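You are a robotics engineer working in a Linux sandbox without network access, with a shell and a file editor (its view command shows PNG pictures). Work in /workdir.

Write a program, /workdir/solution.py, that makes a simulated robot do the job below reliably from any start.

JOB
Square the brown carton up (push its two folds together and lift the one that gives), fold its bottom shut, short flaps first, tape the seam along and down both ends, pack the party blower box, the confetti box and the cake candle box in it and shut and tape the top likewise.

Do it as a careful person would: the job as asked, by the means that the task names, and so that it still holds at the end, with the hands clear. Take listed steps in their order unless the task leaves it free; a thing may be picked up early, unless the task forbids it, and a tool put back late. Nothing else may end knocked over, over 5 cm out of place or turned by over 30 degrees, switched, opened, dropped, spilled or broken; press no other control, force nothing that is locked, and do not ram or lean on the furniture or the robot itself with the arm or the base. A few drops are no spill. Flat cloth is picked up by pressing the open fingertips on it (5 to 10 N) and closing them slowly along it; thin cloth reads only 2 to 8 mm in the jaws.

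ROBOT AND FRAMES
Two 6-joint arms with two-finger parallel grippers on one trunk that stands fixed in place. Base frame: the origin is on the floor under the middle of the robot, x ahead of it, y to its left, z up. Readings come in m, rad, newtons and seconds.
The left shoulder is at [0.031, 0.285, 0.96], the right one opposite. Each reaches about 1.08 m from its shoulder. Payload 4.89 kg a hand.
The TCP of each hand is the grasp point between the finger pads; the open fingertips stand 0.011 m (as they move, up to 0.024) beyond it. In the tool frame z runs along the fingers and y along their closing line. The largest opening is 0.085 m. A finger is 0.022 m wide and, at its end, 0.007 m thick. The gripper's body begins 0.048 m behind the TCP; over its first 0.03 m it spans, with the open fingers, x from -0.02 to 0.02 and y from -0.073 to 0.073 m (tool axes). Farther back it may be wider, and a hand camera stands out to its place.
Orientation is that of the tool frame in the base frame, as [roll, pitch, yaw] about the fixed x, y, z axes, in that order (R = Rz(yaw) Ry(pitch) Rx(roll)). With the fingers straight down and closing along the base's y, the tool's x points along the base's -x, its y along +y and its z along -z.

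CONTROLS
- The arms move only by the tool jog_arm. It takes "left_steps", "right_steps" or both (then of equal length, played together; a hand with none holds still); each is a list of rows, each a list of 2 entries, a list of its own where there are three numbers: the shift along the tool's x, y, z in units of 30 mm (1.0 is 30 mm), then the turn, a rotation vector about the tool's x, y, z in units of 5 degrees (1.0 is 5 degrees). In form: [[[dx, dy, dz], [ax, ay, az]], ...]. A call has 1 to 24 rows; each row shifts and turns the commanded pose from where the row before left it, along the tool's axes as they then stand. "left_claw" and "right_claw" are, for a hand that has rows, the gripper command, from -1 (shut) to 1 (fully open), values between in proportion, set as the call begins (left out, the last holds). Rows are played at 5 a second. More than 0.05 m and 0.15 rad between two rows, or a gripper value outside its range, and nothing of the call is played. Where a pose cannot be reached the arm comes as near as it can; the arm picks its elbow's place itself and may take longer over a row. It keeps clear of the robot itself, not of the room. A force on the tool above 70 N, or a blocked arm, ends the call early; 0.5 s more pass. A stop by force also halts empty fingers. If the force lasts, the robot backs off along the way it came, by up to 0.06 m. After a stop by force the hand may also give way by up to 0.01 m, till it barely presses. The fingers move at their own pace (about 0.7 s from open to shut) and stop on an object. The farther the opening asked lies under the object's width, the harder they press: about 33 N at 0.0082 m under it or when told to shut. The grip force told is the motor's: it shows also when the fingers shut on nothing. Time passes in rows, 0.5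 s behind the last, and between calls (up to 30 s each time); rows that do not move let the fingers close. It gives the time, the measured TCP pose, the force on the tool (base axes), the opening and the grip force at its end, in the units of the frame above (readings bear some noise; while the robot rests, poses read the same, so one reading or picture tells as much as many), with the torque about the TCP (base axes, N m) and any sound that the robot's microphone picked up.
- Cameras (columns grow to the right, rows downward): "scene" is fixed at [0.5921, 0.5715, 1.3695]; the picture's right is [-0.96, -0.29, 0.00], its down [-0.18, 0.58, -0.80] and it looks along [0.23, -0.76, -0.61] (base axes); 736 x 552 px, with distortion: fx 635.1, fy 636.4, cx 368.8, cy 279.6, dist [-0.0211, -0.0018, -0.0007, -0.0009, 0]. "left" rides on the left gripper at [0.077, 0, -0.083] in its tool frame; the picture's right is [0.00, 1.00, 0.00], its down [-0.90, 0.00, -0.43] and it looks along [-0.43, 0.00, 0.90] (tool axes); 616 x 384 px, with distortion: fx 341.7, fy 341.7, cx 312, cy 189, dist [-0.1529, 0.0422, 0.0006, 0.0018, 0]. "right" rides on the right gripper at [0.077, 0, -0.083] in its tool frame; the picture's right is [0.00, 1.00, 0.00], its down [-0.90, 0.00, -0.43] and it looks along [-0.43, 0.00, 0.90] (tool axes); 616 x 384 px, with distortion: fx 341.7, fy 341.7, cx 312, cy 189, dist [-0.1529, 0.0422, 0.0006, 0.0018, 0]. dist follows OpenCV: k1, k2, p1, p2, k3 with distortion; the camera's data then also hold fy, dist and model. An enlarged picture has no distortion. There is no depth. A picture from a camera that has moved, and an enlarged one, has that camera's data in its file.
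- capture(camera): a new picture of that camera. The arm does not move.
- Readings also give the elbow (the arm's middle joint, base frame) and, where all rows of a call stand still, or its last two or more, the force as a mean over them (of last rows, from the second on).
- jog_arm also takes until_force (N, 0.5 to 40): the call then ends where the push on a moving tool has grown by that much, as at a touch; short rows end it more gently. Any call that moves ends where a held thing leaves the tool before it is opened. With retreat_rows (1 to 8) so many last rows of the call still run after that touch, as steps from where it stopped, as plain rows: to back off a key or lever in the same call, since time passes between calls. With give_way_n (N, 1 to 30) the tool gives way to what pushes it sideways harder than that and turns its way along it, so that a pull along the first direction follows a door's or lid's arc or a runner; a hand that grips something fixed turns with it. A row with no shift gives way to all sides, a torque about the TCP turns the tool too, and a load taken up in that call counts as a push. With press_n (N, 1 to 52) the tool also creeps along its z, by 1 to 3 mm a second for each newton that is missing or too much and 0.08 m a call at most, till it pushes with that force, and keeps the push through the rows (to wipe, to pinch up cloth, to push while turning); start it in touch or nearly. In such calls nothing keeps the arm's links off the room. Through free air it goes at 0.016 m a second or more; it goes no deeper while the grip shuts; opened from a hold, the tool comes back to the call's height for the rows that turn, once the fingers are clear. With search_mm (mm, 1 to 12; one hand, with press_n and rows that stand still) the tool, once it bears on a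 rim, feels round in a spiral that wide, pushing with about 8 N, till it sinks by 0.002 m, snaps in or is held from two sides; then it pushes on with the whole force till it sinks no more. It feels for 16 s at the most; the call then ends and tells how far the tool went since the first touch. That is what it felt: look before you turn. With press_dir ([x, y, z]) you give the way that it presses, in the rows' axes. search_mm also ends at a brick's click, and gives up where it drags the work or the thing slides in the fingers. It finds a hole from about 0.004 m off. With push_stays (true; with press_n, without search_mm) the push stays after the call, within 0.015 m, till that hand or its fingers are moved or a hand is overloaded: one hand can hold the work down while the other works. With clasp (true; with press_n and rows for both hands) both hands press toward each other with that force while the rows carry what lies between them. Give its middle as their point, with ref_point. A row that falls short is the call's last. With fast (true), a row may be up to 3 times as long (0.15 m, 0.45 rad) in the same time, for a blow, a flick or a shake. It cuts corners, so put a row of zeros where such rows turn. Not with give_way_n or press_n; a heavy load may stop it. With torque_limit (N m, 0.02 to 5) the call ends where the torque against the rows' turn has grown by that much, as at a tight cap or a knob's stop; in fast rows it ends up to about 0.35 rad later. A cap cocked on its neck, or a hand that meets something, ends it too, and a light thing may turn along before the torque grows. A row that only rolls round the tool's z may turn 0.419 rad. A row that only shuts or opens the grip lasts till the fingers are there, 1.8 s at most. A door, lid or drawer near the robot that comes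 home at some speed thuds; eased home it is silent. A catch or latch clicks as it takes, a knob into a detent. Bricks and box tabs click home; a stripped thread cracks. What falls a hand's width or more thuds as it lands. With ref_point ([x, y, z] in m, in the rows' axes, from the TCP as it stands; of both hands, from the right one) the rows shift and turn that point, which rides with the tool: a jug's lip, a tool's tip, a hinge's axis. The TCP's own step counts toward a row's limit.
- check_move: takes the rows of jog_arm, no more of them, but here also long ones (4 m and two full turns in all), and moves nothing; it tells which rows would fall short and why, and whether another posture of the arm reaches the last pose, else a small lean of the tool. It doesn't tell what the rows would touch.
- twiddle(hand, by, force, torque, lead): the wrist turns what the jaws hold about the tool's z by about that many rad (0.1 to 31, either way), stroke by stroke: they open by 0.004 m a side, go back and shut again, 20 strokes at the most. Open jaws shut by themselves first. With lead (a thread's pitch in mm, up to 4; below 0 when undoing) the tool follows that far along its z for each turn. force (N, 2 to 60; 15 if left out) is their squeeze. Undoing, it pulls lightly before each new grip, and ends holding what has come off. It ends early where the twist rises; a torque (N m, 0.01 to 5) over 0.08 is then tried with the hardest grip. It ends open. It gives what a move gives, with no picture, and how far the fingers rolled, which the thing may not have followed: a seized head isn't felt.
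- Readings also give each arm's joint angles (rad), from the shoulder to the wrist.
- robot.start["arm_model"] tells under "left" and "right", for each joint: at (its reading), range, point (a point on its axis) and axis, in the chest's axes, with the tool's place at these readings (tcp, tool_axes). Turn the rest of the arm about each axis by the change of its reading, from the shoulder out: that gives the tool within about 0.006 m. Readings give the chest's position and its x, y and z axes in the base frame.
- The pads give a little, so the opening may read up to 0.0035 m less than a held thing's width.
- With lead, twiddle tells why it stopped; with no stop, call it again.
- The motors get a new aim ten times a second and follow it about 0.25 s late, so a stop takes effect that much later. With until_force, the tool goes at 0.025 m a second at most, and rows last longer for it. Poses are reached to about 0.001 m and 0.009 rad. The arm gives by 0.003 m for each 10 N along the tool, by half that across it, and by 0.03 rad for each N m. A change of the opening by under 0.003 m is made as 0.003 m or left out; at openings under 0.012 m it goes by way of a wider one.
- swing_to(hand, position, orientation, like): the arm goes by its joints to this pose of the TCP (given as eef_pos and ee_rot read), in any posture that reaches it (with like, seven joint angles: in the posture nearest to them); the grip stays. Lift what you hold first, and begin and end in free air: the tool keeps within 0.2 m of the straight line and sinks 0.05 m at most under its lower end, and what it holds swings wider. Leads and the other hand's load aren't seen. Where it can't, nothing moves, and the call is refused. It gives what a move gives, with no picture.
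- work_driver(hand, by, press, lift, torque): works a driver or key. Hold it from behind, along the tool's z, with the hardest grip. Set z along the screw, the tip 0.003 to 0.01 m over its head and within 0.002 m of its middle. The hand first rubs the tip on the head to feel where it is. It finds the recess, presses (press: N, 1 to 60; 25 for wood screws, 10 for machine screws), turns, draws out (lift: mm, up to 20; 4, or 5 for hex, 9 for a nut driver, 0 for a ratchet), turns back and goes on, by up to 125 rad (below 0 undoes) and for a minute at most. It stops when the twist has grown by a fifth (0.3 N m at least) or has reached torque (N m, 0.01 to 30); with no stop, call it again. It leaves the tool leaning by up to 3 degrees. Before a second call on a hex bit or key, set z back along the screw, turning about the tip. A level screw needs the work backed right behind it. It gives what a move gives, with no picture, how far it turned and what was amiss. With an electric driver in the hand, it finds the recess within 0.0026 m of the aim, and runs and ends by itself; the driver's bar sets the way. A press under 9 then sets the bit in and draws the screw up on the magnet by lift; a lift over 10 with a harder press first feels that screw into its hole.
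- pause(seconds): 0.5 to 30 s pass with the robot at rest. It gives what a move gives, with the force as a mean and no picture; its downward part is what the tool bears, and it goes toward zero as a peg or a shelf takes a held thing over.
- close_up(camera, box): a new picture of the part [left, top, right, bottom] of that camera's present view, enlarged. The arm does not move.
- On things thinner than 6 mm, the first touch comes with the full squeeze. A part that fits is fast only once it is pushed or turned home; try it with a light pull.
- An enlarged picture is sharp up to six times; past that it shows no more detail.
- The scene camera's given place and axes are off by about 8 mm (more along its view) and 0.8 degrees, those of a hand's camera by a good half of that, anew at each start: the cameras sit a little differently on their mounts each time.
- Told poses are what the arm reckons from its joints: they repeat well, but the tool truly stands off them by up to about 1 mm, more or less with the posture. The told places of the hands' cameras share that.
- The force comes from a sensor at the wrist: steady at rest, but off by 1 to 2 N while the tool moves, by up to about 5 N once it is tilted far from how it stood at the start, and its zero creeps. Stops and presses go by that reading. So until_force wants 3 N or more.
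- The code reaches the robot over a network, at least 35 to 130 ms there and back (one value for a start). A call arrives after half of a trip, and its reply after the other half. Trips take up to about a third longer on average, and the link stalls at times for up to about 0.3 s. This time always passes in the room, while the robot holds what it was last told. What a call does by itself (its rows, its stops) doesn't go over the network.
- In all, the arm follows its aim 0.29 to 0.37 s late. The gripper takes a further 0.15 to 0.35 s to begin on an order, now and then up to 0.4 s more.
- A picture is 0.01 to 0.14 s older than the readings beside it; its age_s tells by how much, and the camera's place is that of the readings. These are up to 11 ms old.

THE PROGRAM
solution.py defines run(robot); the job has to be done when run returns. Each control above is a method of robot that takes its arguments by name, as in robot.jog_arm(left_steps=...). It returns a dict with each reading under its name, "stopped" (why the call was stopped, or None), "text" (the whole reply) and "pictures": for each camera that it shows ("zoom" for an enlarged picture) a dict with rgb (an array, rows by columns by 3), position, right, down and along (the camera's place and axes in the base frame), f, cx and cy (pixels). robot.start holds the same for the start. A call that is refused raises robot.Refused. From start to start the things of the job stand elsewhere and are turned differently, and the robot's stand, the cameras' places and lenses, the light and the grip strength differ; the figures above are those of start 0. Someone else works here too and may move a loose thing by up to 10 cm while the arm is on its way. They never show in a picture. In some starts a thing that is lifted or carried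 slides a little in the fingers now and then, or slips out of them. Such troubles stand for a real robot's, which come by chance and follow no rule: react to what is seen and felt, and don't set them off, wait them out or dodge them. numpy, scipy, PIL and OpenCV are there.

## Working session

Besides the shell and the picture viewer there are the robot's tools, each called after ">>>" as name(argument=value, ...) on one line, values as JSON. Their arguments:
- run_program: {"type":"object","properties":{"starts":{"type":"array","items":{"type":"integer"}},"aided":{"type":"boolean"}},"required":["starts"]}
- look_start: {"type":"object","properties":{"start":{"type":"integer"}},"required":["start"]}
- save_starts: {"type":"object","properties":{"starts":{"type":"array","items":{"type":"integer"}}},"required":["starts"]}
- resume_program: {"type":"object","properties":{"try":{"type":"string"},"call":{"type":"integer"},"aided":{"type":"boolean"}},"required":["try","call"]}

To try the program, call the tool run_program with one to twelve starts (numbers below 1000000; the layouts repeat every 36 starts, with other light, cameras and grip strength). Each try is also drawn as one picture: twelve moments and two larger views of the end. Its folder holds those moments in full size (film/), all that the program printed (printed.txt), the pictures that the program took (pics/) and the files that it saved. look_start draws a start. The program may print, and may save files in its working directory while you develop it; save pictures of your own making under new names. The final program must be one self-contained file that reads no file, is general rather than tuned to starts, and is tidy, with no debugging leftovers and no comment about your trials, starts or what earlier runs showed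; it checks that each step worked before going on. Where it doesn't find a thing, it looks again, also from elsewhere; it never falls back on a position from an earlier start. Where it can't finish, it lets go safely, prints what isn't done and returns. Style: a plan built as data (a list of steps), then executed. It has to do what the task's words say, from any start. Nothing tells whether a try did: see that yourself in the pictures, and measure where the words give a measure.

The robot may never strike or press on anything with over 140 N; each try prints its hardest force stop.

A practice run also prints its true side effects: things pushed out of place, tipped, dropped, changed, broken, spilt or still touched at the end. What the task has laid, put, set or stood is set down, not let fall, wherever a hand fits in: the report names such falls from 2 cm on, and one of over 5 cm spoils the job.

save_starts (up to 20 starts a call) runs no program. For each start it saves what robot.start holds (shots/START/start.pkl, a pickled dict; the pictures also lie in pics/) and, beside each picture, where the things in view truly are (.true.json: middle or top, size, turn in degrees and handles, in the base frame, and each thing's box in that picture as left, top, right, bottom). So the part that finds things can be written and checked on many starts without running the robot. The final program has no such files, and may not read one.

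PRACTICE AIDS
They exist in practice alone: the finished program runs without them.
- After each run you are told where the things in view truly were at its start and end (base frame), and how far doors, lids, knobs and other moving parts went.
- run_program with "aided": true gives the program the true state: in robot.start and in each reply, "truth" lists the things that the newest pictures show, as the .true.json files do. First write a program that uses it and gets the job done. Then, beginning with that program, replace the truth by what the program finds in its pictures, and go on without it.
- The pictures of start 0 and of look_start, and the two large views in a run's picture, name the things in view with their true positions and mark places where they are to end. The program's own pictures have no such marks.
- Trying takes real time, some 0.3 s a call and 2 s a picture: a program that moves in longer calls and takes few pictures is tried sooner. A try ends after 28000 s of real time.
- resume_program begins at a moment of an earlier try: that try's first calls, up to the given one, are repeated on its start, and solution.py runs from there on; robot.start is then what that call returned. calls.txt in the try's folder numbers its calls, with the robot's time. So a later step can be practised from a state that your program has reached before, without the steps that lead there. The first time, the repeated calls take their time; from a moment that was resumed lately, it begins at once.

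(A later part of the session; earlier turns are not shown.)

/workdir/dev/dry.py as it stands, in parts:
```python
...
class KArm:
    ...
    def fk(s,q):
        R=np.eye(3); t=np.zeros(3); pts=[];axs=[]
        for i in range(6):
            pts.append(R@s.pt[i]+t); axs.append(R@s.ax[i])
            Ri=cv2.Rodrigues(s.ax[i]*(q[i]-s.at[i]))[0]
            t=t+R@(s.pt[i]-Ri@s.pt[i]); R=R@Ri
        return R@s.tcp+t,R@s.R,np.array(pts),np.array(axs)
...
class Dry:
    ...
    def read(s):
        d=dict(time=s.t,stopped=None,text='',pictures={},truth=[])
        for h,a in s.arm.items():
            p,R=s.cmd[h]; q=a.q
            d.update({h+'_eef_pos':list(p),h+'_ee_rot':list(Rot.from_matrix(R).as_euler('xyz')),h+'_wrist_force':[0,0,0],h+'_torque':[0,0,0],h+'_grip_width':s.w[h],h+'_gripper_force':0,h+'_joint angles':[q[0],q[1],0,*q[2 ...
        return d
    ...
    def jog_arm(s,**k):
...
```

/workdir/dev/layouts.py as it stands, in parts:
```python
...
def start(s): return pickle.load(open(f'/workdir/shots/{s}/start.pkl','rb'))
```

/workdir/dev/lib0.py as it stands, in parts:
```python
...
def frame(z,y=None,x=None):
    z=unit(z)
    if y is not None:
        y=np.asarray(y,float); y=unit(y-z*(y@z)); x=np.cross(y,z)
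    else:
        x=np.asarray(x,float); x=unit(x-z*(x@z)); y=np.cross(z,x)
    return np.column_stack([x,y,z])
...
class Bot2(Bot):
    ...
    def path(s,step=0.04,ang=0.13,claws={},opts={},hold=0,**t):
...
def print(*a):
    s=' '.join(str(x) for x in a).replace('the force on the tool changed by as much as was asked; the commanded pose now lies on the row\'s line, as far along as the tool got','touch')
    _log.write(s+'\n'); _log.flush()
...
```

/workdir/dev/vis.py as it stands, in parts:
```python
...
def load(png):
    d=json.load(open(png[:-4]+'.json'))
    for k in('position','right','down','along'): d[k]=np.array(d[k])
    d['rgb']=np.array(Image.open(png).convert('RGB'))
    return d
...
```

```bash
cd /workdir; python3 - <<'E'
import pickle,numpy as np
np.set_printoptions(precision=4,suppress=True,linewidth=200)
for S in (0,7):
  s=pickle.load(open(f'shots/{S}/start.pkl','rb'))
  print(s.keys(), s['chest position'], s['chest axes'])
  for h in('left','right'):
    m=s['arm_model'][h]
    print(h,m.keys())
    for i in range(7): print(m['at'][i],m['range'][i],m['point'][i],m['axis'][i])
    print(m['tcp'],m['tool_axes'], s[h+'_eef_pos'])
E
```

```text
dict_keys(['stopped', 'text', 'time', 'left_eef_pos', 'left_ee_rot', 'left_wrist_force', 'left_torque', 'left_grip_width', 'left_gripper_force', 'left_joint angles', 'left_elbow', 'right_eef_pos', 'right_ee_rot', 'right_wrist_force', 'right_torque', 'right_grip_width', 'right_gripper_force', 'right_joint angles', 'right_elbow', 'chest position', 'chest axes', 'pictures', 'arm_model']) [-0.0, -0.0001, 0.9599] [[1.0, 0.0, 0.0], [0.0, 1.0, 0.0], [0.0, 0.0, 1.0]]
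left dict_keys(['at', 'range', 'point', 'axis', 'slides', 'tcp', 'tool_axes'])
0.2131 [-2.96706, 2.96706] [0.06, 0.42, 0.0] [0.0, 0.0, -1.0]
0.05899 [-1.65806, 1.95477] [0.0308, 0.2851, 0.0] [0.2115, 0.9774, 0.0]
0.0 [0.0, 0.0] [0.0308, 0.2851, 0.0] [0.0, 0.0, 0.0]
1.69611 [0.03491, 2.86234] [0.083, 0.4079, 0.4243] [0.2115, 0.9774, 0.0]
1.7551 [-1.15192, 4.76475] [0.4597, 0.3263, 0.3524] [-0.2115, -0.9774, 0.0]
1.57045 [-2.96706, 2.96706] [0.4328, 0.2022, 0.3524] [0.9774, -0.2115, 0.0001]
0.21293 [-3.05433, 3.05433] [0.5305, 0.181, 0.2524] [0.0, 0.0003, 1.0]
[0.5305, 0.181, 0.1104] [[-1.0, 0.0003, 0.0], [0.0003, 1.0, -0.0003], [0.0, -0.0003, -1.0]] [0.5307, 0.1811, 1.0704]
right dict_keys(['at', 'range', 'point', 'axis', 'slides', 'tcp', 'tool_axes'])
-0.13788 [-2.96706, 2.96706] [0.06, -0.42, 0.0] [0.0, 0.0, 1.0]
-0.08744 [-1.65806, 1.95477] [0.079, -0.2833, 0.0] [0.1375, 0.9905, 0.0]
0.0 [0.0, 0.0] [0.079, -0.2833, 0.0] [0.0, 0.0, 0.0]
1.82003 [0.03491, 2.86234] [0.0242, -0.408, 0.4234] [0.1375, 0.9905, 0.0]
1.73224 [-1.15192, 4.76475] [0.4074, -0.4611, 0.3602] [-0.1375, -0.9905, 0.0]
1.57115 [-2.96706, 2.96706] [0.4249, -0.3354, 0.3602] [-0.9905, 0.1375, 0.0004]
-0.13771 [-3.05433, 3.05433] [0.5239, -0.3491, 0.2602] [-0.0004, -0.0004, -1.0]
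[0.5238, -0.3492, 0.1181] [[-1.0, 0.0003, 0.0004], [0.0003, 1.0, -0.0004], [-0.0004, -0.0004, -1.0]] [0.5241, -0.3492, 1.0781]
dict_keys(['stopped', 'text', 'time', 'left_eef_pos', 'left_ee_rot', 'left_wrist_force', 'left_torque', 'left_grip_width', 'left_gripper_force', 'left_joint angles', 'left_elbow', 'right_eef_pos', 'right_ee_rot', 'right_wrist_force', 'right_torque', 'right_grip_width', 'right_gripper_force', 'right_joint angles', 'right_elbow', 'chest position', 'chest axes', 'pictures', 'arm_model']) [-0.0001, 0.0001, 0.96] [[1.0, 0.0, 0.0], [0.0, 1.0, 0.0], [0.0, 0.0, 1.0]]
left dict_keys(['at', 'range', 'point', 'axis', 'slides', 'tcp', 'tool_axes'])
0.32498 [-2.96706, 2.96706] [0.06, 0.42, 0.0] [0.0, 0.0, -1.0]
0.29583 [-1.65806, 1.95477] [0.0159, 0.2892, 0.0] [0.3192, 0.9477, 0.0]
0.0 [0.0, 0.0] [0.0159, 0.2892, 0.0] [0.0, 0.0, 0.0]
1.55945 [0.03491, 2.86234] [0.1752, 0.3738, 0.4065] [0.3192, 0.9477, 0.0]
1.85598 [-1.15192, 4.76475] [0.5317, 0.2537, 0.2965] [-0.3192, -0.9477, 0.0]
1.56992 [-2.96706, 2.96706] [0.4912, 0.1334, 0.2965] [0.9477, -0.3192, 0.0007]
0.32725 [-3.05433, 3.05433] [0.586, 0.1013, 0.1966] [-0.0004, 0.0011, 1.0]
[0.586, 0.1012, 0.0546] [[-1.0, -0.0023, -0.0004], [-0.0023, 1.0, -0.0011], [0.0004, -0.0011, -1.0]] [0.586, 0.1012, 1.0145]
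right dict_keys(['at', 'range', 'point', 'axis', 'slides', 'tcp', 'tool_axes'])
-0.29234 [-2.96706, 2.96706] [0.06, -0.42, 0.0] [0.0, 0.0, 1.0]
0.11013 [-1.65806, 1.95477] [0.0998, -0.2879, 0.0] [0.2881, 0.9576, 0.0]
0.0 [0.0, 0.0] [0.0998, -0.2879, 0.0] [0.0, 0.0, 0.0]
1.88426 [0.03491, 2.86234] [0.1068, -0.4268, 0.4224] [0.2881, 0.9576, 0.0]
1.99439 [-1.15192, 4.76475] [0.4489, -0.5297, 0.2613] [-0.2881, -0.9576, 0.0]
1.5708 [-2.96706, 2.96706] [0.4855, -0.4081, 0.2613] [-0.9576, 0.2881, 0.0001]
-0.29234 [-3.05433, 3.05433] [0.5813, -0.4369, 0.1613] [-0.0001, 0.0, -1.0]
[0.5813, -0.4369, 0.0192] [[-1.0, -0.0001, 0.0001], [-0.0001, 1.0, 0.0], [-0.0001, 0.0, -1.0]] [0.5814, -0.4367, 0.9792]
```

```bash
cd /workdir; ls runs/026_start9 runs/026_start9/pics | head -40; python3 -c "
import json
d=json.load(open('shots/9/pics/000_scene.true.json'))
print(d.keys())
for t in d['things']: print(t)
" | cut -c1-420; cat runs/026_start9/log.txt | cut -c1-300 | head -20; cat runs/031_start9/solution.py | sed -n '/^def run/,$p'
```

```text
runs/026_start9:
calls.txt
film
film.png
log.txt
pics
printed.txt
solution.py

runs/026_start9/pics:
133_scene.json
133_scene.png
142_scene.json
142_scene.png
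147_scene.json
147_scene.png
149_scene.json
149_scene.png
151_scene.json
151_scene.png
153_scene.json
153_scene.png
155_scene.json
155_scene.png
157_scene.json
157_scene.png
161_scene.json
161_scene.png
163_scene.json
163_scene.png
165_scene.json
165_scene.png
166_scene.json
166_scene.png
167_zoom.json
167_zoom.png
168_left.json
168_left.png
dict_keys(['time_s', 'things'])
{'name': 'brown carton', 'centre': [0.78, -0.185, 0.742], 'size': [0.22, 0.101, 0.004], 'yaw': -90.0, 'tilt': 0, 'foot_top_z': [0.74, 0.743], 'box': [286, 277, 380, 336]}
{'name': 'party blower box', 'centre': [0.714, 0.096, 0.768], 'size': [0.12, 0.05, 0.035], 'yaw': -5.0, 'tilt': 0, 'foot_top_z': [0.751, 0.786], 'box': [268, 403, 313, 441]}
{'name': 'brown carton inside', 'top': [0.735, -0.185, 0.818], 'size': [0.208, 0.138], 'yaw': -90.0}
{'name': 'confetti box', 'centre': [0.719, 0.191, 0.767], 'size': [0.08, 0.052, 0.032], 'yaw': -1.0, 'tilt': 0, 'foot_top_z': [0.751, 0.783], 'box': [215, 427, 266, 477]}
{'name': 'cake candle box', 'centre': [0.709, 0.001, 0.763], 'size': [0.09, 0.045, 0.024], 'yaw': -5.0, 'tilt': 0, 'foot_top_z': [0.751, 0.775], 'box': [312, 347, 342, 393]}
{'name': 'brown carton back bottom flap', 'centre': [0.691, -0.335, 0.751], 'handles': [[0.661, -0.371, 0.751]], 'moves': 'turns', 'axis': [0.0, -1.0, 0.0], 'pivot': [0.729, -0.335, 0.751], 'now': 0.0, 'shut_open': [90.0, 0.0], 'box': [379, 207, 471, 296]}
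{'name': 'brown carton back wall', 'centre': [0.78, -0.335, 0.751], 'moves': 'turns', 'axis': [-1.0, 0.0, 0.0], 'pivot': [0.78, -0.445, 0.749], 'now': 178.0, 'shut_open': [90.0, 0.0], 'box': [334, 185, 440, 278]}
{'name': 'order board', 'centre': [0.714, 0.096, 0.745], 'size': [0.17, 0.28, 0.011], 'yaw': -3.0, 'tilt': 0, 'foot_top_z': [0.74, 0.751], 'box': [241, 327, 368, 494]}
{'name': 'red tape gun', 'centre': [0.791, -0.58, 0.769], 'size': [0.307, 0.125, 0.058], 'yaw': 0.0, 'tilt': 0, 'foot_top_z': [0.74, 0.798], 'handles': [[0.697, -0.597, 0.769]], 'box': [401, 97, 518, 181]}
{'name': 'brown carton back top flap', 'centre': [0.869, -0.335, 0.751], 'handles': [[0.899, -0.335, 0.751]], 'moves': 'turns', 'axis': [0.0, 1.0, 0.0], 'pivot': [0.831, -0.335, 0.751], 'now': 0.0, 'shut_open': [90.0, 0.0], 'box': [305, 170, 397, 252]}
{'name': 'brown carton front bottom flap', 'centre': [0.691, -0.185, 0.742], 'handles': [[0.661, -0.149, 0.742]], 'moves': 'turns', 'axis': [0.0, 1.0, 0.0], 'pivot': [0.729, -0.185, 0.742], 'now': 0.0, 'shut_open': [90.0, 0.0], 'box': [332, 275, 431, 356]}
{'name': 'brown carton left bottom flap', 'centre': [0.695, -0.15, 0.748], 'handles': [[0.665, -0.174, 0.749]], 'moves': 'turns', 'axis': [0.0, -1.0, 0.03], 'pivot': [0.733, -0.15, 0.748], 'now': 0.0, 'shut_open': [90.0, 0.0], 'box': [330, 277, 409, 353]}
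{'name': 'brown carton left wall', 'centre': [0.78, -0.15, 0.748], 'moves': 'turns', 'axis': [-1.0, 0.0, 0.0], 'pivot': [0.78, -0.225, 0.749], 'now': 2.0, 'shut_open': [90.0, 0.0], 'box': [288, 253, 376, 334]}
{'name': 'brown carton front top flap', 'centre': [0.869, -0.185, 0.742], 'handles': [[0.899, -0.185, 0.742]], 'moves': 'turns', 'axis': [0.0, -1.0, 0.0], 'pivot': [0.831, -0.185, 0.742], 'now': 0.0, 'shut_open': [90.0, 0.0], 'box': [257, 236, 335, 307]}
{'name': 'brown carton left top flap', 'centre': [0.865, -0.15, 0.748], 'handles': [[0.895, -0.15, 0.748]], 'moves': 'turns', 'axis': [0.0, 1.0, -0.03], 'pivot': [0.827, -0.15, 0.748], 'now': 0.0, 'shut_open': [90.0, 0.0], 'box': [258, 237, 336, 307]}
  T: bbf -0 | brown carton [0.716, -0.274, 0.866] yaw -30.0 tilt 90 | btf 1 | bw 93 | fbf 0 | ftf 1 | lbf 98 | ltf 1 | lw 87 | rbf 99 | rtf 1 | rw 87
[('', [0.716, -0.274, 0.866]), ('back wall', [0.8, -0.144, 0.866]), ('right wall', [0.855, -0.265, 0.866]), ('left wall', [0.661, -0.153, 0.866])]
 t=273.1  L [0.8086, -0.1033, 1.0368] err [-0.1  0.   0.5] F[-0.4, 0.1, 0.0] T[-0.01, -0.03, 0.0] w0.0000 R [0.7013, -0.3125, 1.0689] err [ 0.2 -0.6  0.1] F[0.5, -0.2, 0.8] T[-0.03, 0.16, 0.07] w0.0000
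 t=274.2  L [0.809, -0.103, 0.9871] err [0.3 0.3 0.8] F[-0.3, -0.1, 0.1] T[0.02, -0.01, 0.0] w0.0000 R [0.7018, -0.3125, 0.9894] err [ 0.7 -0.6  0.6] F[0.9, -0.2, 0.8] T[-0.03, 0.21, 0.09] w0.0000
fold 15 t=276.7  L [0.7934, -0.1303, 0.9873] err [ 1.5  2.2 -0.1] F[3.3, 5.7, -0.2] T[0.13, 0.0, 0.01] w0.0000 R [0.7182, -0.2845, 0.9893] err [-0.3 -2.6 -0.2] F[-2.8, -5.8, 0.5] T[-0.17, 0.15, 0.02] w0.0000
  T: bbf 12 | brown carton [0.717, -0.274, 0.868] yaw -30.0 tilt 90 | btf 1 | bw 93 | fbf 13 | ftf 1 | lbf 98 | ltf 1 | lw 87 | rbf 99 | rtf 1 | rw 87
fold 30 t=278.8  L [0.7868, -0.1425, 0.9853] err [1.9 2.1 0.8] F[3.0, 5.8, 0.1] T[0.18, -0.04, 0.03] w0.0000 R [0.7254, -0.2712, 0.986] err [-0.4 -2.   0.1] F[-2.1, -5.9, 1.5] T[-0.17, 0.16, 0.03] w0.0000
  T: bbf 20 | brown carton [0.714, -0.279, 0.866] yaw -30.0 tilt 90 | btf 1 | bw 93 | fbf 34 | ftf 1 | lbf 98 | ltf 1 | lw 87 | rbf 99 | rtf 1 | rw 87
fold 60 t=281.4  L [0.7743, -0.1643, 0.9709] err [1.2 0.8 4.1] F[1.6, 3.4, 5.7] T[-0.03, 0.06, 0.0] w0.0000 R [0.7374, -0.2499, 0.9677] err [-0.2 -1.1  1.5] F[-1.8, -3.3, 3.4] T[-0.04, 0.15, 0.07] w0.0000
  T: bbf 47 | brown carton [0.712, -0.285, 0.866] yaw -30.0 tilt 90 | btf 0 | bw 93 | fbf 62 | ftf 2 | lbf 98 | ltf 1 | lw 87 | rbf 99 | rtf 1 | rw 87
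fold 90 t=284.1  L [0.7686, -0.1733, 0.951] err [0.5 0.4 6.5] F[2.5, 0.0, 8.8] T[0.01, -0.07, 0.01] w0.0000 R [0.7416, -0.2426, 0.9483] err [-0.1 -0.9  3.3] F[0.5, -1.7, 6.2] T[-0.09, 0.19, 0.07] w0.0000
  T: bbf 74 | brown carton [0.713, -0.283, 0.866] yaw -30.0 tilt 90 | btf 2 | bw 93 | fbf 86 | ftf 1 | lbf 98 | ltf 1 | lw 87 | rbf 99 | rtf 1 | rw 87
more t=285.7  L [0.7688, -0.1734, 0.9484] err [0.7 0.3 6.9] F[-0.1, -0.3, 9.5] T[0.12, -0.02, 0.02] w0.0000 R [0.742, -0.2421, 0.945] err [ 0.3 -0.4  3. ] F[0.1, -0.1, 5.4] T[-0.03, 0.18, 0.07] w0.0000
  T: bbf 78 | brown carton [0.714, -0.283, 0.866] yaw -30.0 tilt 90 | btf 2 | bw 93 | fbf 89 | ftf 0 | lbf 98 | ltf 1 | lw 87 | rbf 99 | rtf 1 | rw 87
  T: bbf 40 | brown carton [0.713, -0.283, 0.866] yaw -30.0 tilt 90 | btf 2 | bw 93 | fbf 47 | ftf 1 | lbf 98 | ltf 1 | lw 87 | rbf 99 | rtf 1 | rw 87
[('', [0.713, -0.283, 0.866]), ('back wall', [0.795, -0.153, 0.866]), ('right wall', [0.851, -0.273, 0.866]), ('left wall', [0.657, -0.163, 0.866])]
 t=293.8  L [0.6921, -0.1694, 1.0567] err [0.4 1.1 0.1] F[-0.1, -2.4, -1.1] T[0.25, -0.11, 0.17] w0.0747 R [0.6509, -0.5003, 1.0996] err [ 0.9 -0.3 -0.4] F[0.0, 0.1, 0.1] T[-0.02, 0.0, -0.02] w0.0000
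   q [0.61 0.64 0.   1.26 2.59 1.62 0.06] [-0.36  0.22  0.    1.44  1.66  1.57 -0.36]
hold1 t=296.3  L [0.6922, -0.1703, 0.9684] err [0.5 0.2 1.8] F[-0.8, -1.9, 2.8] T[0.23, -0.14, 0.2] w0.0755 R [0.6508, -0.5003, 1.0997] err [ 0.8 -0.3 -0.3] F[0.3, 0.0, 0.2] T[-0.02, 0.06, -0.02] w0.0000
  T: bbf 42 | brown carton [0.713, -0.283, 0.866] yaw -30.0 tilt 90 | btf 2 | bw 93 | fbf 58 | ftf 1 | lbf 98 | ltf 1 | lw 87 | rbf 99 | rtf 1 | rw 87
def run(robot):
    b=Bot2(robot)
    F=(np.array([0.759,-0.225,0.74]),Rz(63)); g=Gun(b,F); G=g.G; st=g.st
    def P(*v): return F[0]+F[1]@np.array(v)
    b.path(right=[G(0.2,0.25,20),G(0.1,0.3,0,-0.15)])
    b.path(left=off(b.cmd['left'],[0,0.05,0.06]))
    b.path(left=lookat(P(0,0.113,0.165),P(0.2,0.15,0.25),F[1]@[0,-1,0])); zoom(b,'left',P(0,0.113,0.165),70)
    b.path(left=lookat(P(0,0.113,0.165),P(0.1,0.3,0.27),F[1]@[1,-0.3,0])); zoom(b,'left',P(0,0.113,0.165),90)
    zoom(b,'scene',P(0,0.113,0.165),50)
    zoom(b,'scene',P(0,0.0,0.165),90)
```

```bash
cd /workdir; for r in 022 025 027 029; do echo "== $r"; cat runs/${r}_start9/solution.py | sed -n '/^class Gun/,$p;/^def run/,$p' | awk '!s[$0]++' | sed -n '/^def run/,$p' | cut -c1-260; done
```

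```text
== 022
def run(robot):
    b=Bot2(robot)
    cl,cr=np.array([0.775,-0.091,0.975]),np.array([0.774,-0.314,0.975])
    def G(a,up=0): return dict(left=(cl+[0,0,up],Rz(a)@DOWN),right=(cr+[0,0,up],Rz(a)@DOWN))
    a=-38
    b.path(**G(a,0.08),claws=dict(left=claw(0.05),right=claw(0.05))); b.line()
    for top in(25,40,52):
        b.path(**G(a),claws=dict(left=claw(0.05),right=claw(0.05)),step=0.02)
        b.path(**G(a),claws=dict(left=-1,right=-1),hold=4); b.line('grip')
        b.path(**G(a,0.006))
        b.path(**G(top,0.006),ang=0.08,hold=3); b.line('over'); T=truth(b)
        a=top-51
        b.path(**G(a,0.006),ang=0.08); b.path(**G(a)); b.line('back')
        b.path(**G(a),claws=dict(left=claw(0.06),right=claw(0.06)),hold=6); T=truth(b)
    print([(n,t['centre']) for n,t in T.items() if 'wall' in n or n=='brown carton'])
    b.path(**G(a,0.08)); truth(b)
== 025
def run(robot):
    b=Bot2(robot)
    F=(np.array([0.775,-0.1945,0.74]),Rz(1.5))
    def S(phi,v=(0,0,0),r=0.06):
        tau=np.clip(165-phi,5,25)
        return dict(left=W(F,off(push_pose([0,1,0],0.112,0.173,phi,r,tau),v)),right=W(F,off(push_pose([0,-1,0],0.112,0.173,phi,r,tau),np.array(v)*[1,-1,1])))
    b.path(**S(60))
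    for top,dw in((135,0),(135,0),(135,30),(150,0),(162,0),(172,0)):
        b.path(**seq([S(p) for p in list(np.arange(65,top,8))+[top]]),hold=2); b.line('fold %d'%top); truth(b)
        if dw: robot.pause(seconds=dw)
        b.path(**seq([S(p) for p in np.arange(top,59,-12)]),hold=2); truth(b)
    b.last=robot.pause(seconds=20); truth(b)
== 027
def run(robot):
    b=Bot2(robot)
    F=(np.array([0.753,-0.221,0.74]),Rz(60))
    if DRY(b):
        def H(z,w,t=0.07): return W(F,at([0,t,0.177+z+0.002+0.007],frame([0,-sd(40),-cd(40)],x=[0,1,0]),[0,0,tipz(w)]))
        b.path(left=H(0.1,0.05),claws=dict(left=claw(0.05))); b.path(left=H(0,0.05),right=([0.65,-0.5,1.1],DOWN))
    tag(b,'get')
    c0=np.array([0.9325,-0.630,0.769]); p,R=gun_tool(c0,np.eye(3))
    b.path(right=[(p+[0,0,0.25],Rz(-90)@DOWN),(p+[0,0,0.2],Rz(180)@DOWN),(p+[0,0,0.1],R)],claws=dict(right=0.3))
    b.path(right=(p+[0,0,0.02],R))
    b.path(right=(p+[0,0,-0.002],R),opts=dict(until_force=4),step=0.004); b.line('down')
    b.path(right=b.cmd['right'],claws=dict(right=-1),hold=5); b.line('grip')
    b.path(right=(p+[0,0,0.03],R),hold=1); b.line('lift')
    def G(t,z,lean): return W(F,gun_tool([0,t,z],gunR(lean)))
    def tip():
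        p,R=b.pose('right'); return np.round(F[1].T@(p-R@GT.T@GRIP-F[0]),4)
    def st(s):
        print(s,'t=%.1f'%b.last['time'],b.last['stopped'] or '',tip(),'FR',F[1].T@b.last['right_wrist_force'],'FL',F[1].T@b.last['left_wrist_force'],b.last['right_grip_width'])
    tag(b,'carry')
    b.path(right=[(p+[0,0,0.25],R),([0.7,-0.55,1.15],Rz(180)@DOWN),([0.7,-0.55,1.2],Rz(-90)@DOWN),([0.7,-0.55,1.2],DOWN),G(-0.22,0.25,0),G(-0.2,0.2,0)],ang=0.1,step=0.03,hold=3); st('up'); J(b); TR(b,'right')
    tag(b,'wall')
    b.path(right=G(-0.145,0.125,0),hold=3); st('pre')
    b.path(right=G(-0.12,0.125,0),opts=dict(until_force=3),step=0.003); st('touch'); t0=tip()[1]
    b.path(right=G(t0+0.002,0.125,0),hold=3); st('press'); TR(b,'right')
    for z in(0.13,0.14,0.155,0.17):
        b.path(right=G(t0+0.002,z,0),step=0.005,hold=2); st('z')
    TR(b,'right'); TR(b,'left')
    if not DRY(b): zoom(b,'scene',W(F,([0,-0.11,0.15],DOWN))[0],80)
== 029
def run(robot):
    b=Bot2(robot)
    F=(np.array([0.753,-0.221,0.74]),Rz(60)); g=Gun(b,F); G=g.G; st=g.st
    b.path(right=G(0.02,0.187,0),step=0.005,hold=2); st('z')
    b.path(left=off(b.cmd['left'],F[1]@[0,0.03,0.04]),hold=2); st('l'); TR(b,'left')
    b.path(left=lookat(W(F,([0,-0.02,0.18],DOWN))[0],W(F,([0.22,0.08,0.28],DOWN))[0],F[1]@[0,-1,0])); st('l')
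    zoom(b,'left',W(F,([0,-0.02,0.19],DOWN))[0],150)
    for z in(0.195,0.21,0.24):
        b.path(right=G(0.02,z,0),step=0.005,hold=2); st('up'); TR(b,'left')
        zoom(b,'left',W(F,([0,-0.02,0.19],DOWN))[0],150)
    print(b.last['text'])
```

```bash
cd /workdir; for r in 028 030 031 032 033 034 035 036; do echo "== $r"; tac runs/${r}_start9/solution.py | sed '/^def run/q' | tac | grep -v zoom | cut -c1-230; done | head -150
```

```text
== 028
def run(robot):
    b=Bot2(robot)
    F=(np.array([0.753,-0.221,0.74]),Rz(60))
    def G(t,z,lean): return W(F,gun_tool([0,t,z],gunR(lean)))
    def tip():
        p,R=b.pose('right'); return np.round(F[1].T@(p-R@GT.T@GRIP-F[0]),4)
    def st(s):
        print(s,'t=%.1f'%b.last['time'],b.last['stopped'] or '',tip(),'FR',F[1].T@b.last['right_wrist_force'],'FL',F[1].T@b.last['left_wrist_force'],b.last['right_grip_width'],b.last['left_eef_pos'][2])
    st('start')
    b.path(left=off(b.cmd['left'],[0,0,-0.005]),hold=2); st('l')
    for t,z in((-0.1245,0.18),(-0.121,0.187),(-0.114,0.190),(-0.105,0.190),(-0.09,0.189),(-0.06,0.188),(-0.03,0.188)):
        b.path(right=G(t,z,0),step=0.005,hold=2); st('z')
    TR(b,'left')
== 030
def run(robot):
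    b=Bot2(robot)
    F=(np.array([0.753,-0.221,0.74]),Rz(60)); g=Gun(b,F); G=g.G; st=g.st
    def Z_(half=70):
    def H(z): return W(F,at([0.06,-0.03,0.179+z+0.006],frame([-0.55,-0.7,-1],x=[1,0,0]),[0,0,0.024]))
    tag(b,'hold')
    b.path(left=H(0.04),claws=dict(left=-1)); b.path(left=H(-0.006),step=0.01,hold=2); st('l')
    tag(b,'tape')
    b.path(right=G(0.02,0.188,0),hold=1)
    b.path(right=[G(0.06,0.188,20),G(0.11,0.188,45)],step=0.008,hold=1); st('end'); Z_()
    for a in(30,60,90):
        b.path(right=G(0.1135+0.009*sd(a),0.179+0.009*cd(a),45+a/6),step=0.004,hold=1); st('edge')
    Z_()
    for z in(0.165,0.145,0.125):
        b.path(right=G(0.1225,z,60),step=0.005,hold=1); st('wall')
    Z_()
    for lean in(50,45,40,35,30):
        b.path(right=G(0.1235,0.125,lean),hold=1); st('lean %d'%lean)
    Z_(); TR(b)
    b.path(right=G(0.17,0.14,40),step=0.01,hold=1); st('off'); Z_()
== 031
def run(robot):
    b=Bot2(robot)
    F=(np.array([0.759,-0.225,0.74]),Rz(63)); g=Gun(b,F); G=g.G; st=g.st
    def P(*v): return F[0]+F[1]@np.array(v)
    b.path(right=[G(0.2,0.25,20),G(0.1,0.3,0,-0.15)])
    b.path(left=off(b.cmd['left'],[0,0.05,0.06]))
== 032
def run(robot):
    b=Bot2(robot)
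    F=(np.array([0.753,-0.221,0.74]),Rz(60)); g=Gun(b,F); G=g.G; st=g.st
    def P(*v): return F[0]+F[1]@np.array(v)
    b.path(left=off(b.cmd['left'],[0,0,-0.004]),hold=2); st('l')
    for lean,t in((0,-0.1245),(0,-0.120),(-17,-0.1245),(-17,-0.120)):
        tag(b,str(lean))
        b.path(right=G(-0.14,0.125,lean),hold=1); st('pre')
        b.path(right=G(t,0.125,lean),step=0.005,hold=3); st('press')
        b.path(right=G(t,0.15,lean),step=0.005,hold=2); st('roll'); TR(b,'right')
        b.path(right=[G(-0.14,0.17,lean),G(-0.14,0.23,5)])
== 033
def run(robot):
    b=Bot2(robot)
    F=(np.array([0.753,-0.221,0.74]),Rz(60)); g=Gun(b,F); G=g.G; st=g.st
    def P(*v): return F[0]+F[1]@np.array(v)
    def Zm(t):
    dz=0.0043
    b.path(left=lookat(P(0,0.02,0.16),P(0.24,0.08,0.28),F[1]@[0,-1,0]))
    for lean in(-15,-22,-29,-36):
        tag(b,str(lean))
        b.path(right=[G(0.02,0.190+dz,0),G(0.02,0.190+dz,lean)],hold=2,step=0.01); st('lean %d'%lean)
        b.path(right=[G(0.02,0.190+dz,0),G(0.02,0.215+dz,0)],hold=1); Zm(0.02)
    for lean in(75,60,45,20):
        tag(b,str(lean))
        b.path(right=G(0.05,0.215+dz,lean)); b.path(right=G(0.05,0.1885+dz,lean),hold=2,step=0.01); st('start %d'%lean)
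        b.path(right=G(0.065,0.1885+dz,lean),hold=1,step=0.005); st('roll')
        b.path(right=G(0.065,0.215+dz,lean),hold=1); Zm(0.05)
== 034
def run(robot):
    b=Bot2(robot)
    F=(np.array([0.753,-0.221,0.74]),Rz(60)); g=Gun(b,F); G=g.G; st=g.st
    def P(*v): return F[0]+F[1]@np.array(v)
    def Zm(t):
    dz=0.0043
    b.path(left=lookat(P(0,0.04,0.16),P(0.24,0.10,0.28),F[1]@[0,-1,0]))
    t=0.02
    for lean in(-15,-23,-30,-37):
        tag(b,str(lean))
        b.path(right=[G(t,0.188+dz,0),G(t,0.187+dz,lean)],hold=2,step=0.01); st('lean %d'%lean); t+=0.012
        b.path(right=G(t,0.187+dz,lean),hold=1,step=0.005); st('roll')
        b.path(right=[G(t,0.190+dz,0),G(t,0.215+dz,0)],hold=1); Zm(0.05)
    for lean in(-20,-35,-50,-65):
        tag(b,'air'+str(lean))
        b.path(right=G(t+0.06,0.225+dz,lean),hold=1); st('air %d'%lean); Zm(0.09)
== 035
def run(robot):
    b=Bot2(robot)
    F=(np.array([0.753,-0.221,0.74]),Rz(60)); g=Gun(b,F); G=g.G; st=g.st
    def P(*v): return F[0]+F[1]@np.array(v)
    def Zm(t):
    dz=0.0043
    b.path(left=lookat(P(0,0.13,0.21),P(0.24,0.19,0.27),F[1]@[0,-1,0]))
    b.path(right=[G(0.02,0.188+dz,0),G(0.104,0.188+dz,0)],hold=1,step=0.01); st('end')
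    b.path(right=[G(0.106,0.194+dz,0),G(0.17,0.194+dz,0)],hold=1,step=0.01); st('out'); Zm(0.13)
    for a in(15,25,32,39,46,53,60):
        b.path(right=G(0.113+0.055*cd(a)+0.012*sd(a),0.179-0.055*sd(a)+0.012*cd(a)+dz,0),hold=1,step=0.005); st('a %d'%a); Zm(0.13)
== 036
def run(robot):
    b=Bot2(robot)
    F=(np.array([0.753,-0.221,0.74]),Rz(60)); g=Gun(b,F); G=g.G; st=g.st
    def P(*v): return F[0]+F[1]@np.array(v)
    def Z_(half=50):
    dz=0.0043
    def H(z): return W(F,at([0.06,-0.03,0.179+z+0.006],frame([-0.55,-0.7,-1],x=[1,0,0]),[0,0,0.024]))
    tag(b,'hold')
    b.path(left=H(0.04),claws=dict(left=-1)); b.path(left=H(-0.012),step=0.01,hold=2); st('l')
    tag(b,'tape')
    b.path(right=[G(0.02,0.188+dz,0),G(0.06,0.186+dz,25),G(0.108,0.184+dz,50)],step=0.008,hold=1); st('end')
    for a in(30,60,90):
        b.path(right=G(0.1135+0.006*sd(a),0.179+0.006*cd(a)+dz,50+a*0.3),step=0.004,hold=1); st('edge')
    for z in(0.16,0.14,0.125):
        b.path(right=G(0.1205,z+dz,77),step=0.005,hold=1); st('wall')
    b.path(right=G(0.17,0.125+dz,70),step=0.01,hold=1); st('off'); Z_()
    for lean in(60,50,43,37,30):
        b.path(right=[G(0.128,0.125+dz,70),G(0.1205,0.125+dz,70),G(0.1205,0.125+dz,lean)],step=0.01,hold=2); st('lean %d'%lean)
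        b.path(right=[G(0.128,0.125+dz,60),G(0.17,0.125+dz,60)],hold=1); Z_()
    TR(b)
```

```bash
mkdir -p /workdir/src && cd /workdir/src && cat > a_geo.py <<'E'
"""Square up a flat carton, close and tape its bottom, pack three boxes, close and tape its top.

Poses are 4 x 4 matrices in the base frame, lengths are in metres and angles in degrees.
"""
from collections import namedtuple
from dataclasses import dataclass, replace
from itertools import product

import cv2
import numpy as np
from scipy.optimize import least_squares
from scipy.spatial.transform import Rotation

HANDS = ("left", "right")
UP = np.array([0.0, 0.0, 1.0])
TABLE = 0.74


class Trouble(Exception):
    """A move or a step did not come out as it should."""


# ---------------------------------------------------------------- geometry

def sin(angle):
    return np.sin(np.radians(angle))


def cos(angle):
    return np.cos(np.radians(angle))


def unit(vector):
    vector = np.asarray(vector, float)
    return vector / np.linalg.norm(vector, axis=-1, keepdims=True)


def wrap(angle, period=360.0):
    return (angle + period / 2) % period - period / 2


def pose_of(point=(0, 0, 0), axes=np.eye(3)):
    pose = np.eye(4)
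    pose[:3, :3], pose[:3, 3] = axes, point
    return pose


def shift(x=0.0, y=0.0, z=0.0):
    return pose_of((x, y, z))


def turn(x=0.0, y=0.0, z=0.0):
    """The turn by a rotation vector."""
    return pose_of(axes=cv2.Rodrigues(np.radians([x, y, z]).astype(float))[0])


def flat_pose(x, y, heading, z=TABLE):
    return shift(x, y, z) @ turn(z=heading)


def heading_of(pose):
    return np.degrees(np.arctan2(pose[1, 0], pose[0, 0]))


def inverse(pose):
    return pose_of(-pose[:3, :3].T @ pose[:3, 3], pose[:3, :3].T)


def apply(pose, points):
    return np.asarray(points, float) @ pose[:3, :3].T + pose[:3, 3]


def aim(point, along, side, tip=0.0):
    """The tool pose with its fingers along one way, its camera to one side and, so far ahead, this point."""
    z = unit(along)
    x = unit(np.asarray(side, float) - z * np.dot(side, z))
    return pose_of(np.asarray(point, float) - tip * z, np.column_stack([x, np.cross(z, x), z]))


def turn_between(a, b):
    return Rotation.from_matrix(a[:3, :3].T @ b[:3, :3]).as_rotvec(degrees=True)


def apart(a, b):
    """Distance and angle between two poses."""
    return np.linalg.norm(a[:3, 3] - b[:3, 3]), np.linalg.norm(turn_between(a, b))


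def blend(a, b, share):
    return shift(*(b[:3, 3] - a[:3, 3]) * share) @ a @ turn(*turn_between(a, b) * share)


Block = namedtuple("Block", "pose half")


def distance_to(block, points):
    """Signed distance of points from a block."""
    over = np.abs(apply(inverse(block.pose), points)) - block.half
    return np.linalg.norm(np.maximum(over, 0), axis=-1) + np.minimum(over.max(axis=-1), 0)


def footprint(block):
    """Points round a block's outline, just over the table."""
    side = np.linspace(-1, 1, 13)
    ring = [(a, b, 0) for a, b in product(side, side) if max(abs(a), abs(b)) == 1]
    return apply(block.pose, np.array(ring) * block.half) * [1, 1, 0] + UP * (TABLE + 0.005)


def gap_between(a, b):
    return min(distance_to(a, footprint(b)).min(), distance_to(b, footprint(a)).min())


# ---------------------------------------------------------------- kinematics

SHOULDER = np.array([0.06, -0.42, 0.96])
UPPER_ARM, FOREARM, WRIST_SIDE, WRIST_OUT, HAND = 0.425, 0.392, 0.134, 0.1, 0.242
JOINT_LOW = np.array([-2.9, -1.6, 0.22, -1.1, 0.25, -3.02])
JOINT_HIGH = np.array([2.9, 1.9, 2.8, 4.7, 2.89, 3.02])
MIRROR = {"left": np.diag([1.0, -1.0, 1.0, 1.0]), "right": np.eye(4)}


def fingertip(opening):
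    """How far the fingertips stand beyond the TCP."""
    return 0.024 - 0.013 * (opening / 0.085) ** 2


def joints_for(hand, pose):
    """The six joint angles (rad) of a tool pose, or None where it is out of reach."""
    tool = MIRROR[hand] @ pose @ MIRROR[hand]
    x_tool, z_tool = tool[:3, 0], tool[:3, 2]
    wrist = tool[:3, 3] - HAND * z_tool - SHOULDER
    radius = np.hypot(wrist[0], wrist[1])
    if radius < 0.25:
        return None
    pan = np.arctan2(wrist[1], wrist[0]) - np.arcsin(WRIST_SIDE / radius)
    out, side = np.array([np.cos(pan), np.sin(pan), 0]), np.array([-np.sin(pan), np.cos(pan), 0])
    pitch = np.arctan2(-z_tool @ out, -z_tool[2])
    link = np.cos(pitch) * out - np.sin(pitch) * UP
    far, high = (wrist - WRIST_OUT * link) @ out, (wrist - WRIST_OUT * link)[2]
    bend = (far ** 2 + high ** 2 - UPPER_ARM ** 2 - FOREARM ** 2) / (2 * UPPER_ARM * FOREARM)
    if abs(bend) > 1:
        return None
    elbow = np.arccos(bend)
    lift = np.arctan2(far, high) - np.arctan2(FOREARM * np.sin(elbow), UPPER_ARM + FOREARM * bend)
    roll = np.arctan2(np.cross(-link, x_tool) @ z_tool, -link @ x_tool)
    angles = np.array([pan, lift, elbow, lift + elbow - pitch, np.arccos(np.clip(z_tool @ side, -1, 1)), roll])
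    return angles if np.all((angles > JOINT_LOW) & (angles < JOINT_HIGH)) else None


def arm_at(hand, angles):
    """The tool pose at these joint angles and the points along the arm from the shoulder to the wrist."""
    pan, lift, elbow, nod, swing, roll = angles
    out, side = np.array([np.cos(pan), np.sin(pan), 0]), np.array([-np.sin(pan), np.cos(pan), 0])
    pitch = lift + elbow - nod
    upper = SHOULDER + UPPER_ARM * (np.sin(lift) * out + np.cos(lift) * UP)
    fore = upper + FOREARM * (np.sin(lift + elbow) * out + np.cos(lift + elbow) * UP)
    link = np.cos(pitch) * out - np.sin(pitch) * UP
    wrist = fore + WRIST_SIDE * side + WRIST_OUT * link
    z_tool = -(np.sin(pitch) * out + np.cos(pitch) * UP) * np.sin(swing) + side * np.cos(swing)
    x_tool = -link * np.cos(roll) - np.cross(z_tool, link) * np.sin(roll)
    tool = aim(wrist + HAND * z_tool, z_tool, x_tool)
    points = [SHOULDER + WRIST_SIDE * side, upper + WRIST_SIDE * side, upper, fore, fore + WRIST_SIDE * side, wrist]
    return MIRROR[hand] @ tool @ MIRROR[hand], apply(MIRROR[hand], points)


def reaches(hand, poses):
    """Whether the arm can follow these poses without a leap of its joints."""
    angles = [joints_for(hand, pose) for pose in poses]
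    return all(q is not None for q in angles) and all(np.abs(a - b).max() < 2 for a, b in zip(angles, angles[1:]))


def balls(start, end, radius, count):
    return np.column_stack([np.linspace(start, end, count), np.full(count, radius)])


def gripper_balls(opening):
    """Balls (x, y, z, radius) that fill the gripper and its camera, in the tool frame."""
    tip, knuckle = fingertip(opening), 0.042 + 0.013 * min(1, opening / 0.05)
    parts = [balls((0, 0, -0.26), (0, 0, -0.11), 0.04, 6), balls((-0.04, 0, -0.11), (0.085, 0, -0.098), 0.018, 6)]
    for way in (1, -1):
        parts.append(balls((0, way * 0.02, -0.08), (0, way * knuckle, -0.062), 0.019, 3))
        parts.append(balls((0, way * (opening / 2 + 0.012), tip - 0.045), (0, way * (opening / 2 + 0.004), tip - 0.009), 0.009, 3))
    return np.vstack(parts)


def arm_balls(hand, angles, carried):
    """Balls that fill the arm and what it carries, in the base frame."""
    tool, points = arm_at(hand, angles)
    links = zip(points, points[1:], (0.055, 0.058, 0.04, 0.042, 0.042), (7, 3, 9, 4, 3))
    return np.vstack([balls(*link) for link in links] + [np.column_stack([apply(tool, carried[:, :3]), carried[:, 3]])])


def gap_of_balls(a, b):
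    return (np.linalg.norm(a[:, None, :3] - b[None, :, :3], axis=2) - a[:, None, 3] - b[None, :, 3]).min()
E
cat > b_motion.py <<'E'


# ---------------------------------------------------------------- motion

REST = {"left": aim((0.48, 0.30, 1.12), -UP, (-1, 0, 0)), "right": aim((0.48, -0.50, 1.12), -UP, (-1, 0, 0))}


class Arms:
    """Both arms: paths of poses, moves through free air, pushes and grips."""

    def __init__(self, robot, obstacles):
        self.robot, self.obstacles, self.reading = robot, obstacles, robot.start
        self.aimed = {hand: self.pose(hand) for hand in HANDS}
        self.load = {hand: np.zeros((0, 4)) for hand in HANDS}

    def pose(self, hand):
        return pose_of(self.reading[hand + "_eef_pos"], Rotation.from_euler("xyz", self.reading[hand + "_ee_rot"]).as_matrix())

    def force(self, hand):
        return np.array(self.reading[hand + "_wrist_force"], float)

    def opening(self, hand):
        return self.reading[hand + "_grip_width"]

    def joints(self, hand):
        return np.array(self.reading[hand + "_joint angles"], float)[[0, 1, 3, 4, 5, 6]]

    def carried(self, hand):
        return np.vstack([gripper_balls(self.opening(hand)), self.load[hand]])

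    def forget_aims(self):
        self.aimed = {hand: self.pose(hand) for hand in HANDS}

    def follow(self, step=0.03, swing=7.0, rest=0, grips=None, until=None, **paths):
        """Takes the hands through their poses, side by side. Returns whether a touch ended it."""
        paths = {hand: path if isinstance(path, list) else [path] for hand, path in paths.items()}
        dense = {hand: [self.aimed[hand]] for hand in paths}
        for goals in zip(*paths.values()):
            spans = np.array([apart(dense[hand][-1], goal) for hand, goal in zip(paths, goals)]) / (step, swing)
            count = max(1, int(np.ceil(spans.max() - 1e-6)))
            for hand, goal in zip(paths, goals):
                start = dense[hand][-1]
                dense[hand] += [blend(start, goal, (k + 1) / count) for k in range(count)]
        rows = {}
        for hand, poses in dense.items():
            poses += [poses[-1]] * rest
            rows[hand] = [[((inverse(a) @ b)[:3, 3] / 0.03).tolist(), (turn_between(a, b) / 5).tolist()]
                          for a, b in zip(poses, poses[1:])]
        total = len(next(iter(rows.values())))
        options = {hand + "_claw": float(np.clip(width / 0.0425 - 1, -1, 1)) for hand, width in (grips or {}).items()}
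        if until:
            options["until_force"] = until
        for first in range(0, total, 24):
            try:
                self.reading = self.robot.jog_arm(**{hand + "_steps": rows[hand][first:first + 24] for hand in rows}, **options)
            except self.robot.Refused as refusal:
                raise Trouble(f"a move was refused: {refusal}") from refusal
            stop = self.reading["stopped"]
            if stop or "short" in self.reading["text"]:
                self.forget_aims()
                if until and stop and "as much as was asked" in stop:
                    return True
                raise Trouble(f"a move ended early: {stop or 'out of reach'}")
            for hand in dense:
                self.aimed[hand] = dense[hand][min(first + 24, total)]
        return False

    def nudge(self, step=0.03, **shifts):
        self.follow(step=step, **{hand: shift(*way) @ self.aimed[hand] for hand, way in shifts.items()})

    def grip(self, **widths):
        self.follow(rest=4, grips=widths, **{hand: self.aimed[hand] for hand in widths})

    def push(self, newtons, within, give=0.0004, zero=None, **ways):
        """Advances hands along their ways till each bears with that force; give is in m per newton."""
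        zero = zero or {hand: self.force(hand) for hand in ways}
        gone = dict.fromkeys(ways, 0.0)
        while max(gone.values()) < within:
            lack = {hand: newtons + (self.force(hand) - zero[hand]) @ way for hand, way in ways.items()}
            if max(lack.values()) < 0.15 * newtons:
                return
            strides = {hand: float(np.clip(lack[hand] * give, 0, 0.007)) for hand in ways}
            self.follow(step=0.004, rest=1, **{hand: shift(*way * strides[hand]) @ self.aimed[hand] for hand, way in ways.items()})
            gone = {hand: gone[hand] + strides[hand] for hand in ways}
        raise Trouble("a push met nothing")

    def clearance(self, hand, postures):
        """The least gap between the arm in these postures and the room or the other arm."""
        other = HANDS[1 - HANDS.index(hand)]
        beside, carried = arm_balls(other, self.joints(other), self.carried(other)), self.carried(hand)
        own = np.vstack([arm_balls(hand, angles, carried) for angles in postures])
        gaps = [(distance_to(block, own[:, :3]) - own[:, 3]).min() for block in self.obstacles()]
        return min(gaps + [gap_of_balls(own, beside) - 0.01])

    def fits(self, hand, pose, gap=0.02):
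        angles = joints_for(hand, pose)
        return angles is not None and self.clearance(hand, [angles]) > gap

    def travel(self, hand, goal, grip=None):
        """Goes through free air by the joints, over a higher way where the straight one is not clear."""
        start, end = self.joints(hand), joints_for(hand, goal)
        if end is None:
            raise Trouble(f"the {hand} hand cannot reach where it has to go")
        wanted = min(0.035, self.clearance(hand, [start, end]) - 0.004)
        middle = REST[hand][:3, 3] + (0.05, 0, 0.1)

        def raised(pose, share):
            return joints_for(hand, shift(*share[0] * UP + share[1] * (middle - pose[:3, 3])) @ pose)

        best = (-np.inf, None)
        lifts = ((0, 0), (0.06, 0), (0.12, 0.15), (0.15, 0.4), (0.1, 0.8))
        for a, b in sorted(product(range(len(lifts)), repeat=2), key=sum):
            stops = [start, raised(self.pose(hand), lifts[a]) if a else start, raised(goal, lifts[b]), end]
            if any(stop is None for stop in stops):
                continue
            way = np.vstack([np.linspace(p, q, 2 + int(np.abs(q - p).max() / 0.1))[1:] for p, q in zip(stops, stops[1:])])
            gap = self.clearance(hand, way)
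            if gap > best[0]:
                best = (gap, way)
            if gap >= wanted:
                break
        if best[0] < min(wanted, 0.0):
            raise Trouble(f"the {hand} hand has no clear way")
        poses = [arm_at(hand, angles)[0] for angles in best[1]]
        kept = [self.aimed[hand]]
        for pose, after in zip(poses, poses[1:]):
            far, angle = apart(kept[-1], after)
            if far > 0.04 or angle > 8:
                kept.append(pose)
        self.follow(step=0.045, swing=8.3, grips=None if grip is None else {hand: grip}, **{hand: kept[1:] + [goal]})

    def retire(self, *hands):
        for hand in hands:
            if apart(self.aimed[hand], REST[hand])[0] > 0.01:
                self.travel(hand, REST[hand])
E
cd /workdir && python3 - <<'E'
import pickle,time
exec(open('src/a_geo.py').read())
for S in (0,7,12):
    s=pickle.load(open(f'shots/{S}/start.pkl','rb'))
    for h in HANDS:
        P=pose_of(s[h+'_eef_pos'],Rotation.from_euler('xyz',s[h+'_ee_rot']).as_matrix())
        q=joints_for(h,P); print(h,np.round(q-np.array(s[h+'_joint angles'])[[0,1,3,4,5,6]],4), apart(arm_at(h,q)[0],P))
import sys; sys.path.insert(0,'dev')
from dry import KArm
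rng=np.random.default_rng(0)
for h in HANDS:
    A=KArm(s,h); e=[]
    for i in range(200):
        q=rng.uniform([-1,-.5,.4,-.5,.3,-3],[1,1,2.2,4,2.8,3]); p,R,_,_=A.fk(q); T=arm_at(h,q)[0]; q2=joints_for(h,T)
        e.append([*apart(T,pose_of(p,R)),0 if q2 is None else np.abs(q2-q).max(),q2 is None])
    print(np.max(e,0),np.sum(e,0)[3])
E
grep -h "SHORT" runs/*/log.txt | head -3; grep -h "force on the tool" runs/*/printed.txt runs/*/calls.txt | head -3; tail -5 runs/029_start9/log.txt | cut -c1-900
```

```text
left [ 0.0002  0.0004 -0.0003 -0.001   0.0002 -0.0004] (np.float64(2.237726045655905e-16), np.float64(6.144516283414951e-15))
right [ 0.0002  0.0001 -0.0001  0.0021  0.0004  0.0008] (np.float64(2.482534153247273e-16), np.float64(6.796145403830955e-15))
left [-0.0004  0.0007 -0.0003  0.001   0.0003  0.0002] (np.float64(2.237726045655905e-16), np.float64(5.4293592316362234e-15))
right [-0.0011  0.0004 -0.0009 -0.0006 -0.0008  0.0013] (np.float64(3.3306690738754696e-16), np.float64(6.7309381550683706e-15))
left [ 0.0002 -0.0007  0.0005  0.0016 -0.0006  0.0008] (np.float64(2.618455766672135e-16), np.float64(4.217242875171366e-15))
right [ 0.0006 -0.0009  0.      0.0002  0.0002  0.001 ] (np.float64(1.1102230246251565e-16), np.float64(5.673252342928982e-15))
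[2.62172199e-04 9.48340943e-03 2.44249065e-15 1.00000000e+00] 23.0
[4.15429581e-04 1.63466489e-02 3.68356217e+00 1.00000000e+00] 25.0
touch table t=6.8 stopped in row 7 (right hand): the force on the tool changed by as much as was asked; the commanded pose now lies on the row's line, as far along as the tool got L [0.775, -0.0483, 0.7856] err [-0.3  0.5  0.3] F[-0.1, -0.3, 0.0] T[0.04, 0.02, 0.0] w0.0000 R [0.7802, -0.4741, 0.7621] err [0. 0. 0.] F[0.5, 0.3, 2.4] T[-0.05, 0.11, 0.03] w0.0505
touch table t=9.8 stopped in row 5 (left hand): the force on the tool changed by as much as was asked; the commanded pose now lies on the row's line, as far along as the tool got L [0.7752, -0.0492, 0.7698] err [0. 0. 0.] F[-0.1, -0.5, -0.4] T[0.05, 0.0, 0.02] w0.0000 R [0.7802, -0.4741, 0.7622] err [0.  0.  0.1] F[0.3, 0.1, 1.5] T[-0.05, 0.09, 0.03] w0.0505
right_joint angles: [-0.145, 0.293, 0.0, 1.422, 2.073, 0.855, -1.054]
right_elbow: [0.1831, -0.4311, 1.3669]
right joints allow a turn about the tool's z of: [4.014, -1.92]
chest position: [0.0002, -0.0001, 0.9599]
chest axes: [[1.0, 0.0, -0.0001], [0.0, 1.0, 0.0], [0.0001, 0.0, 1.0]]
```

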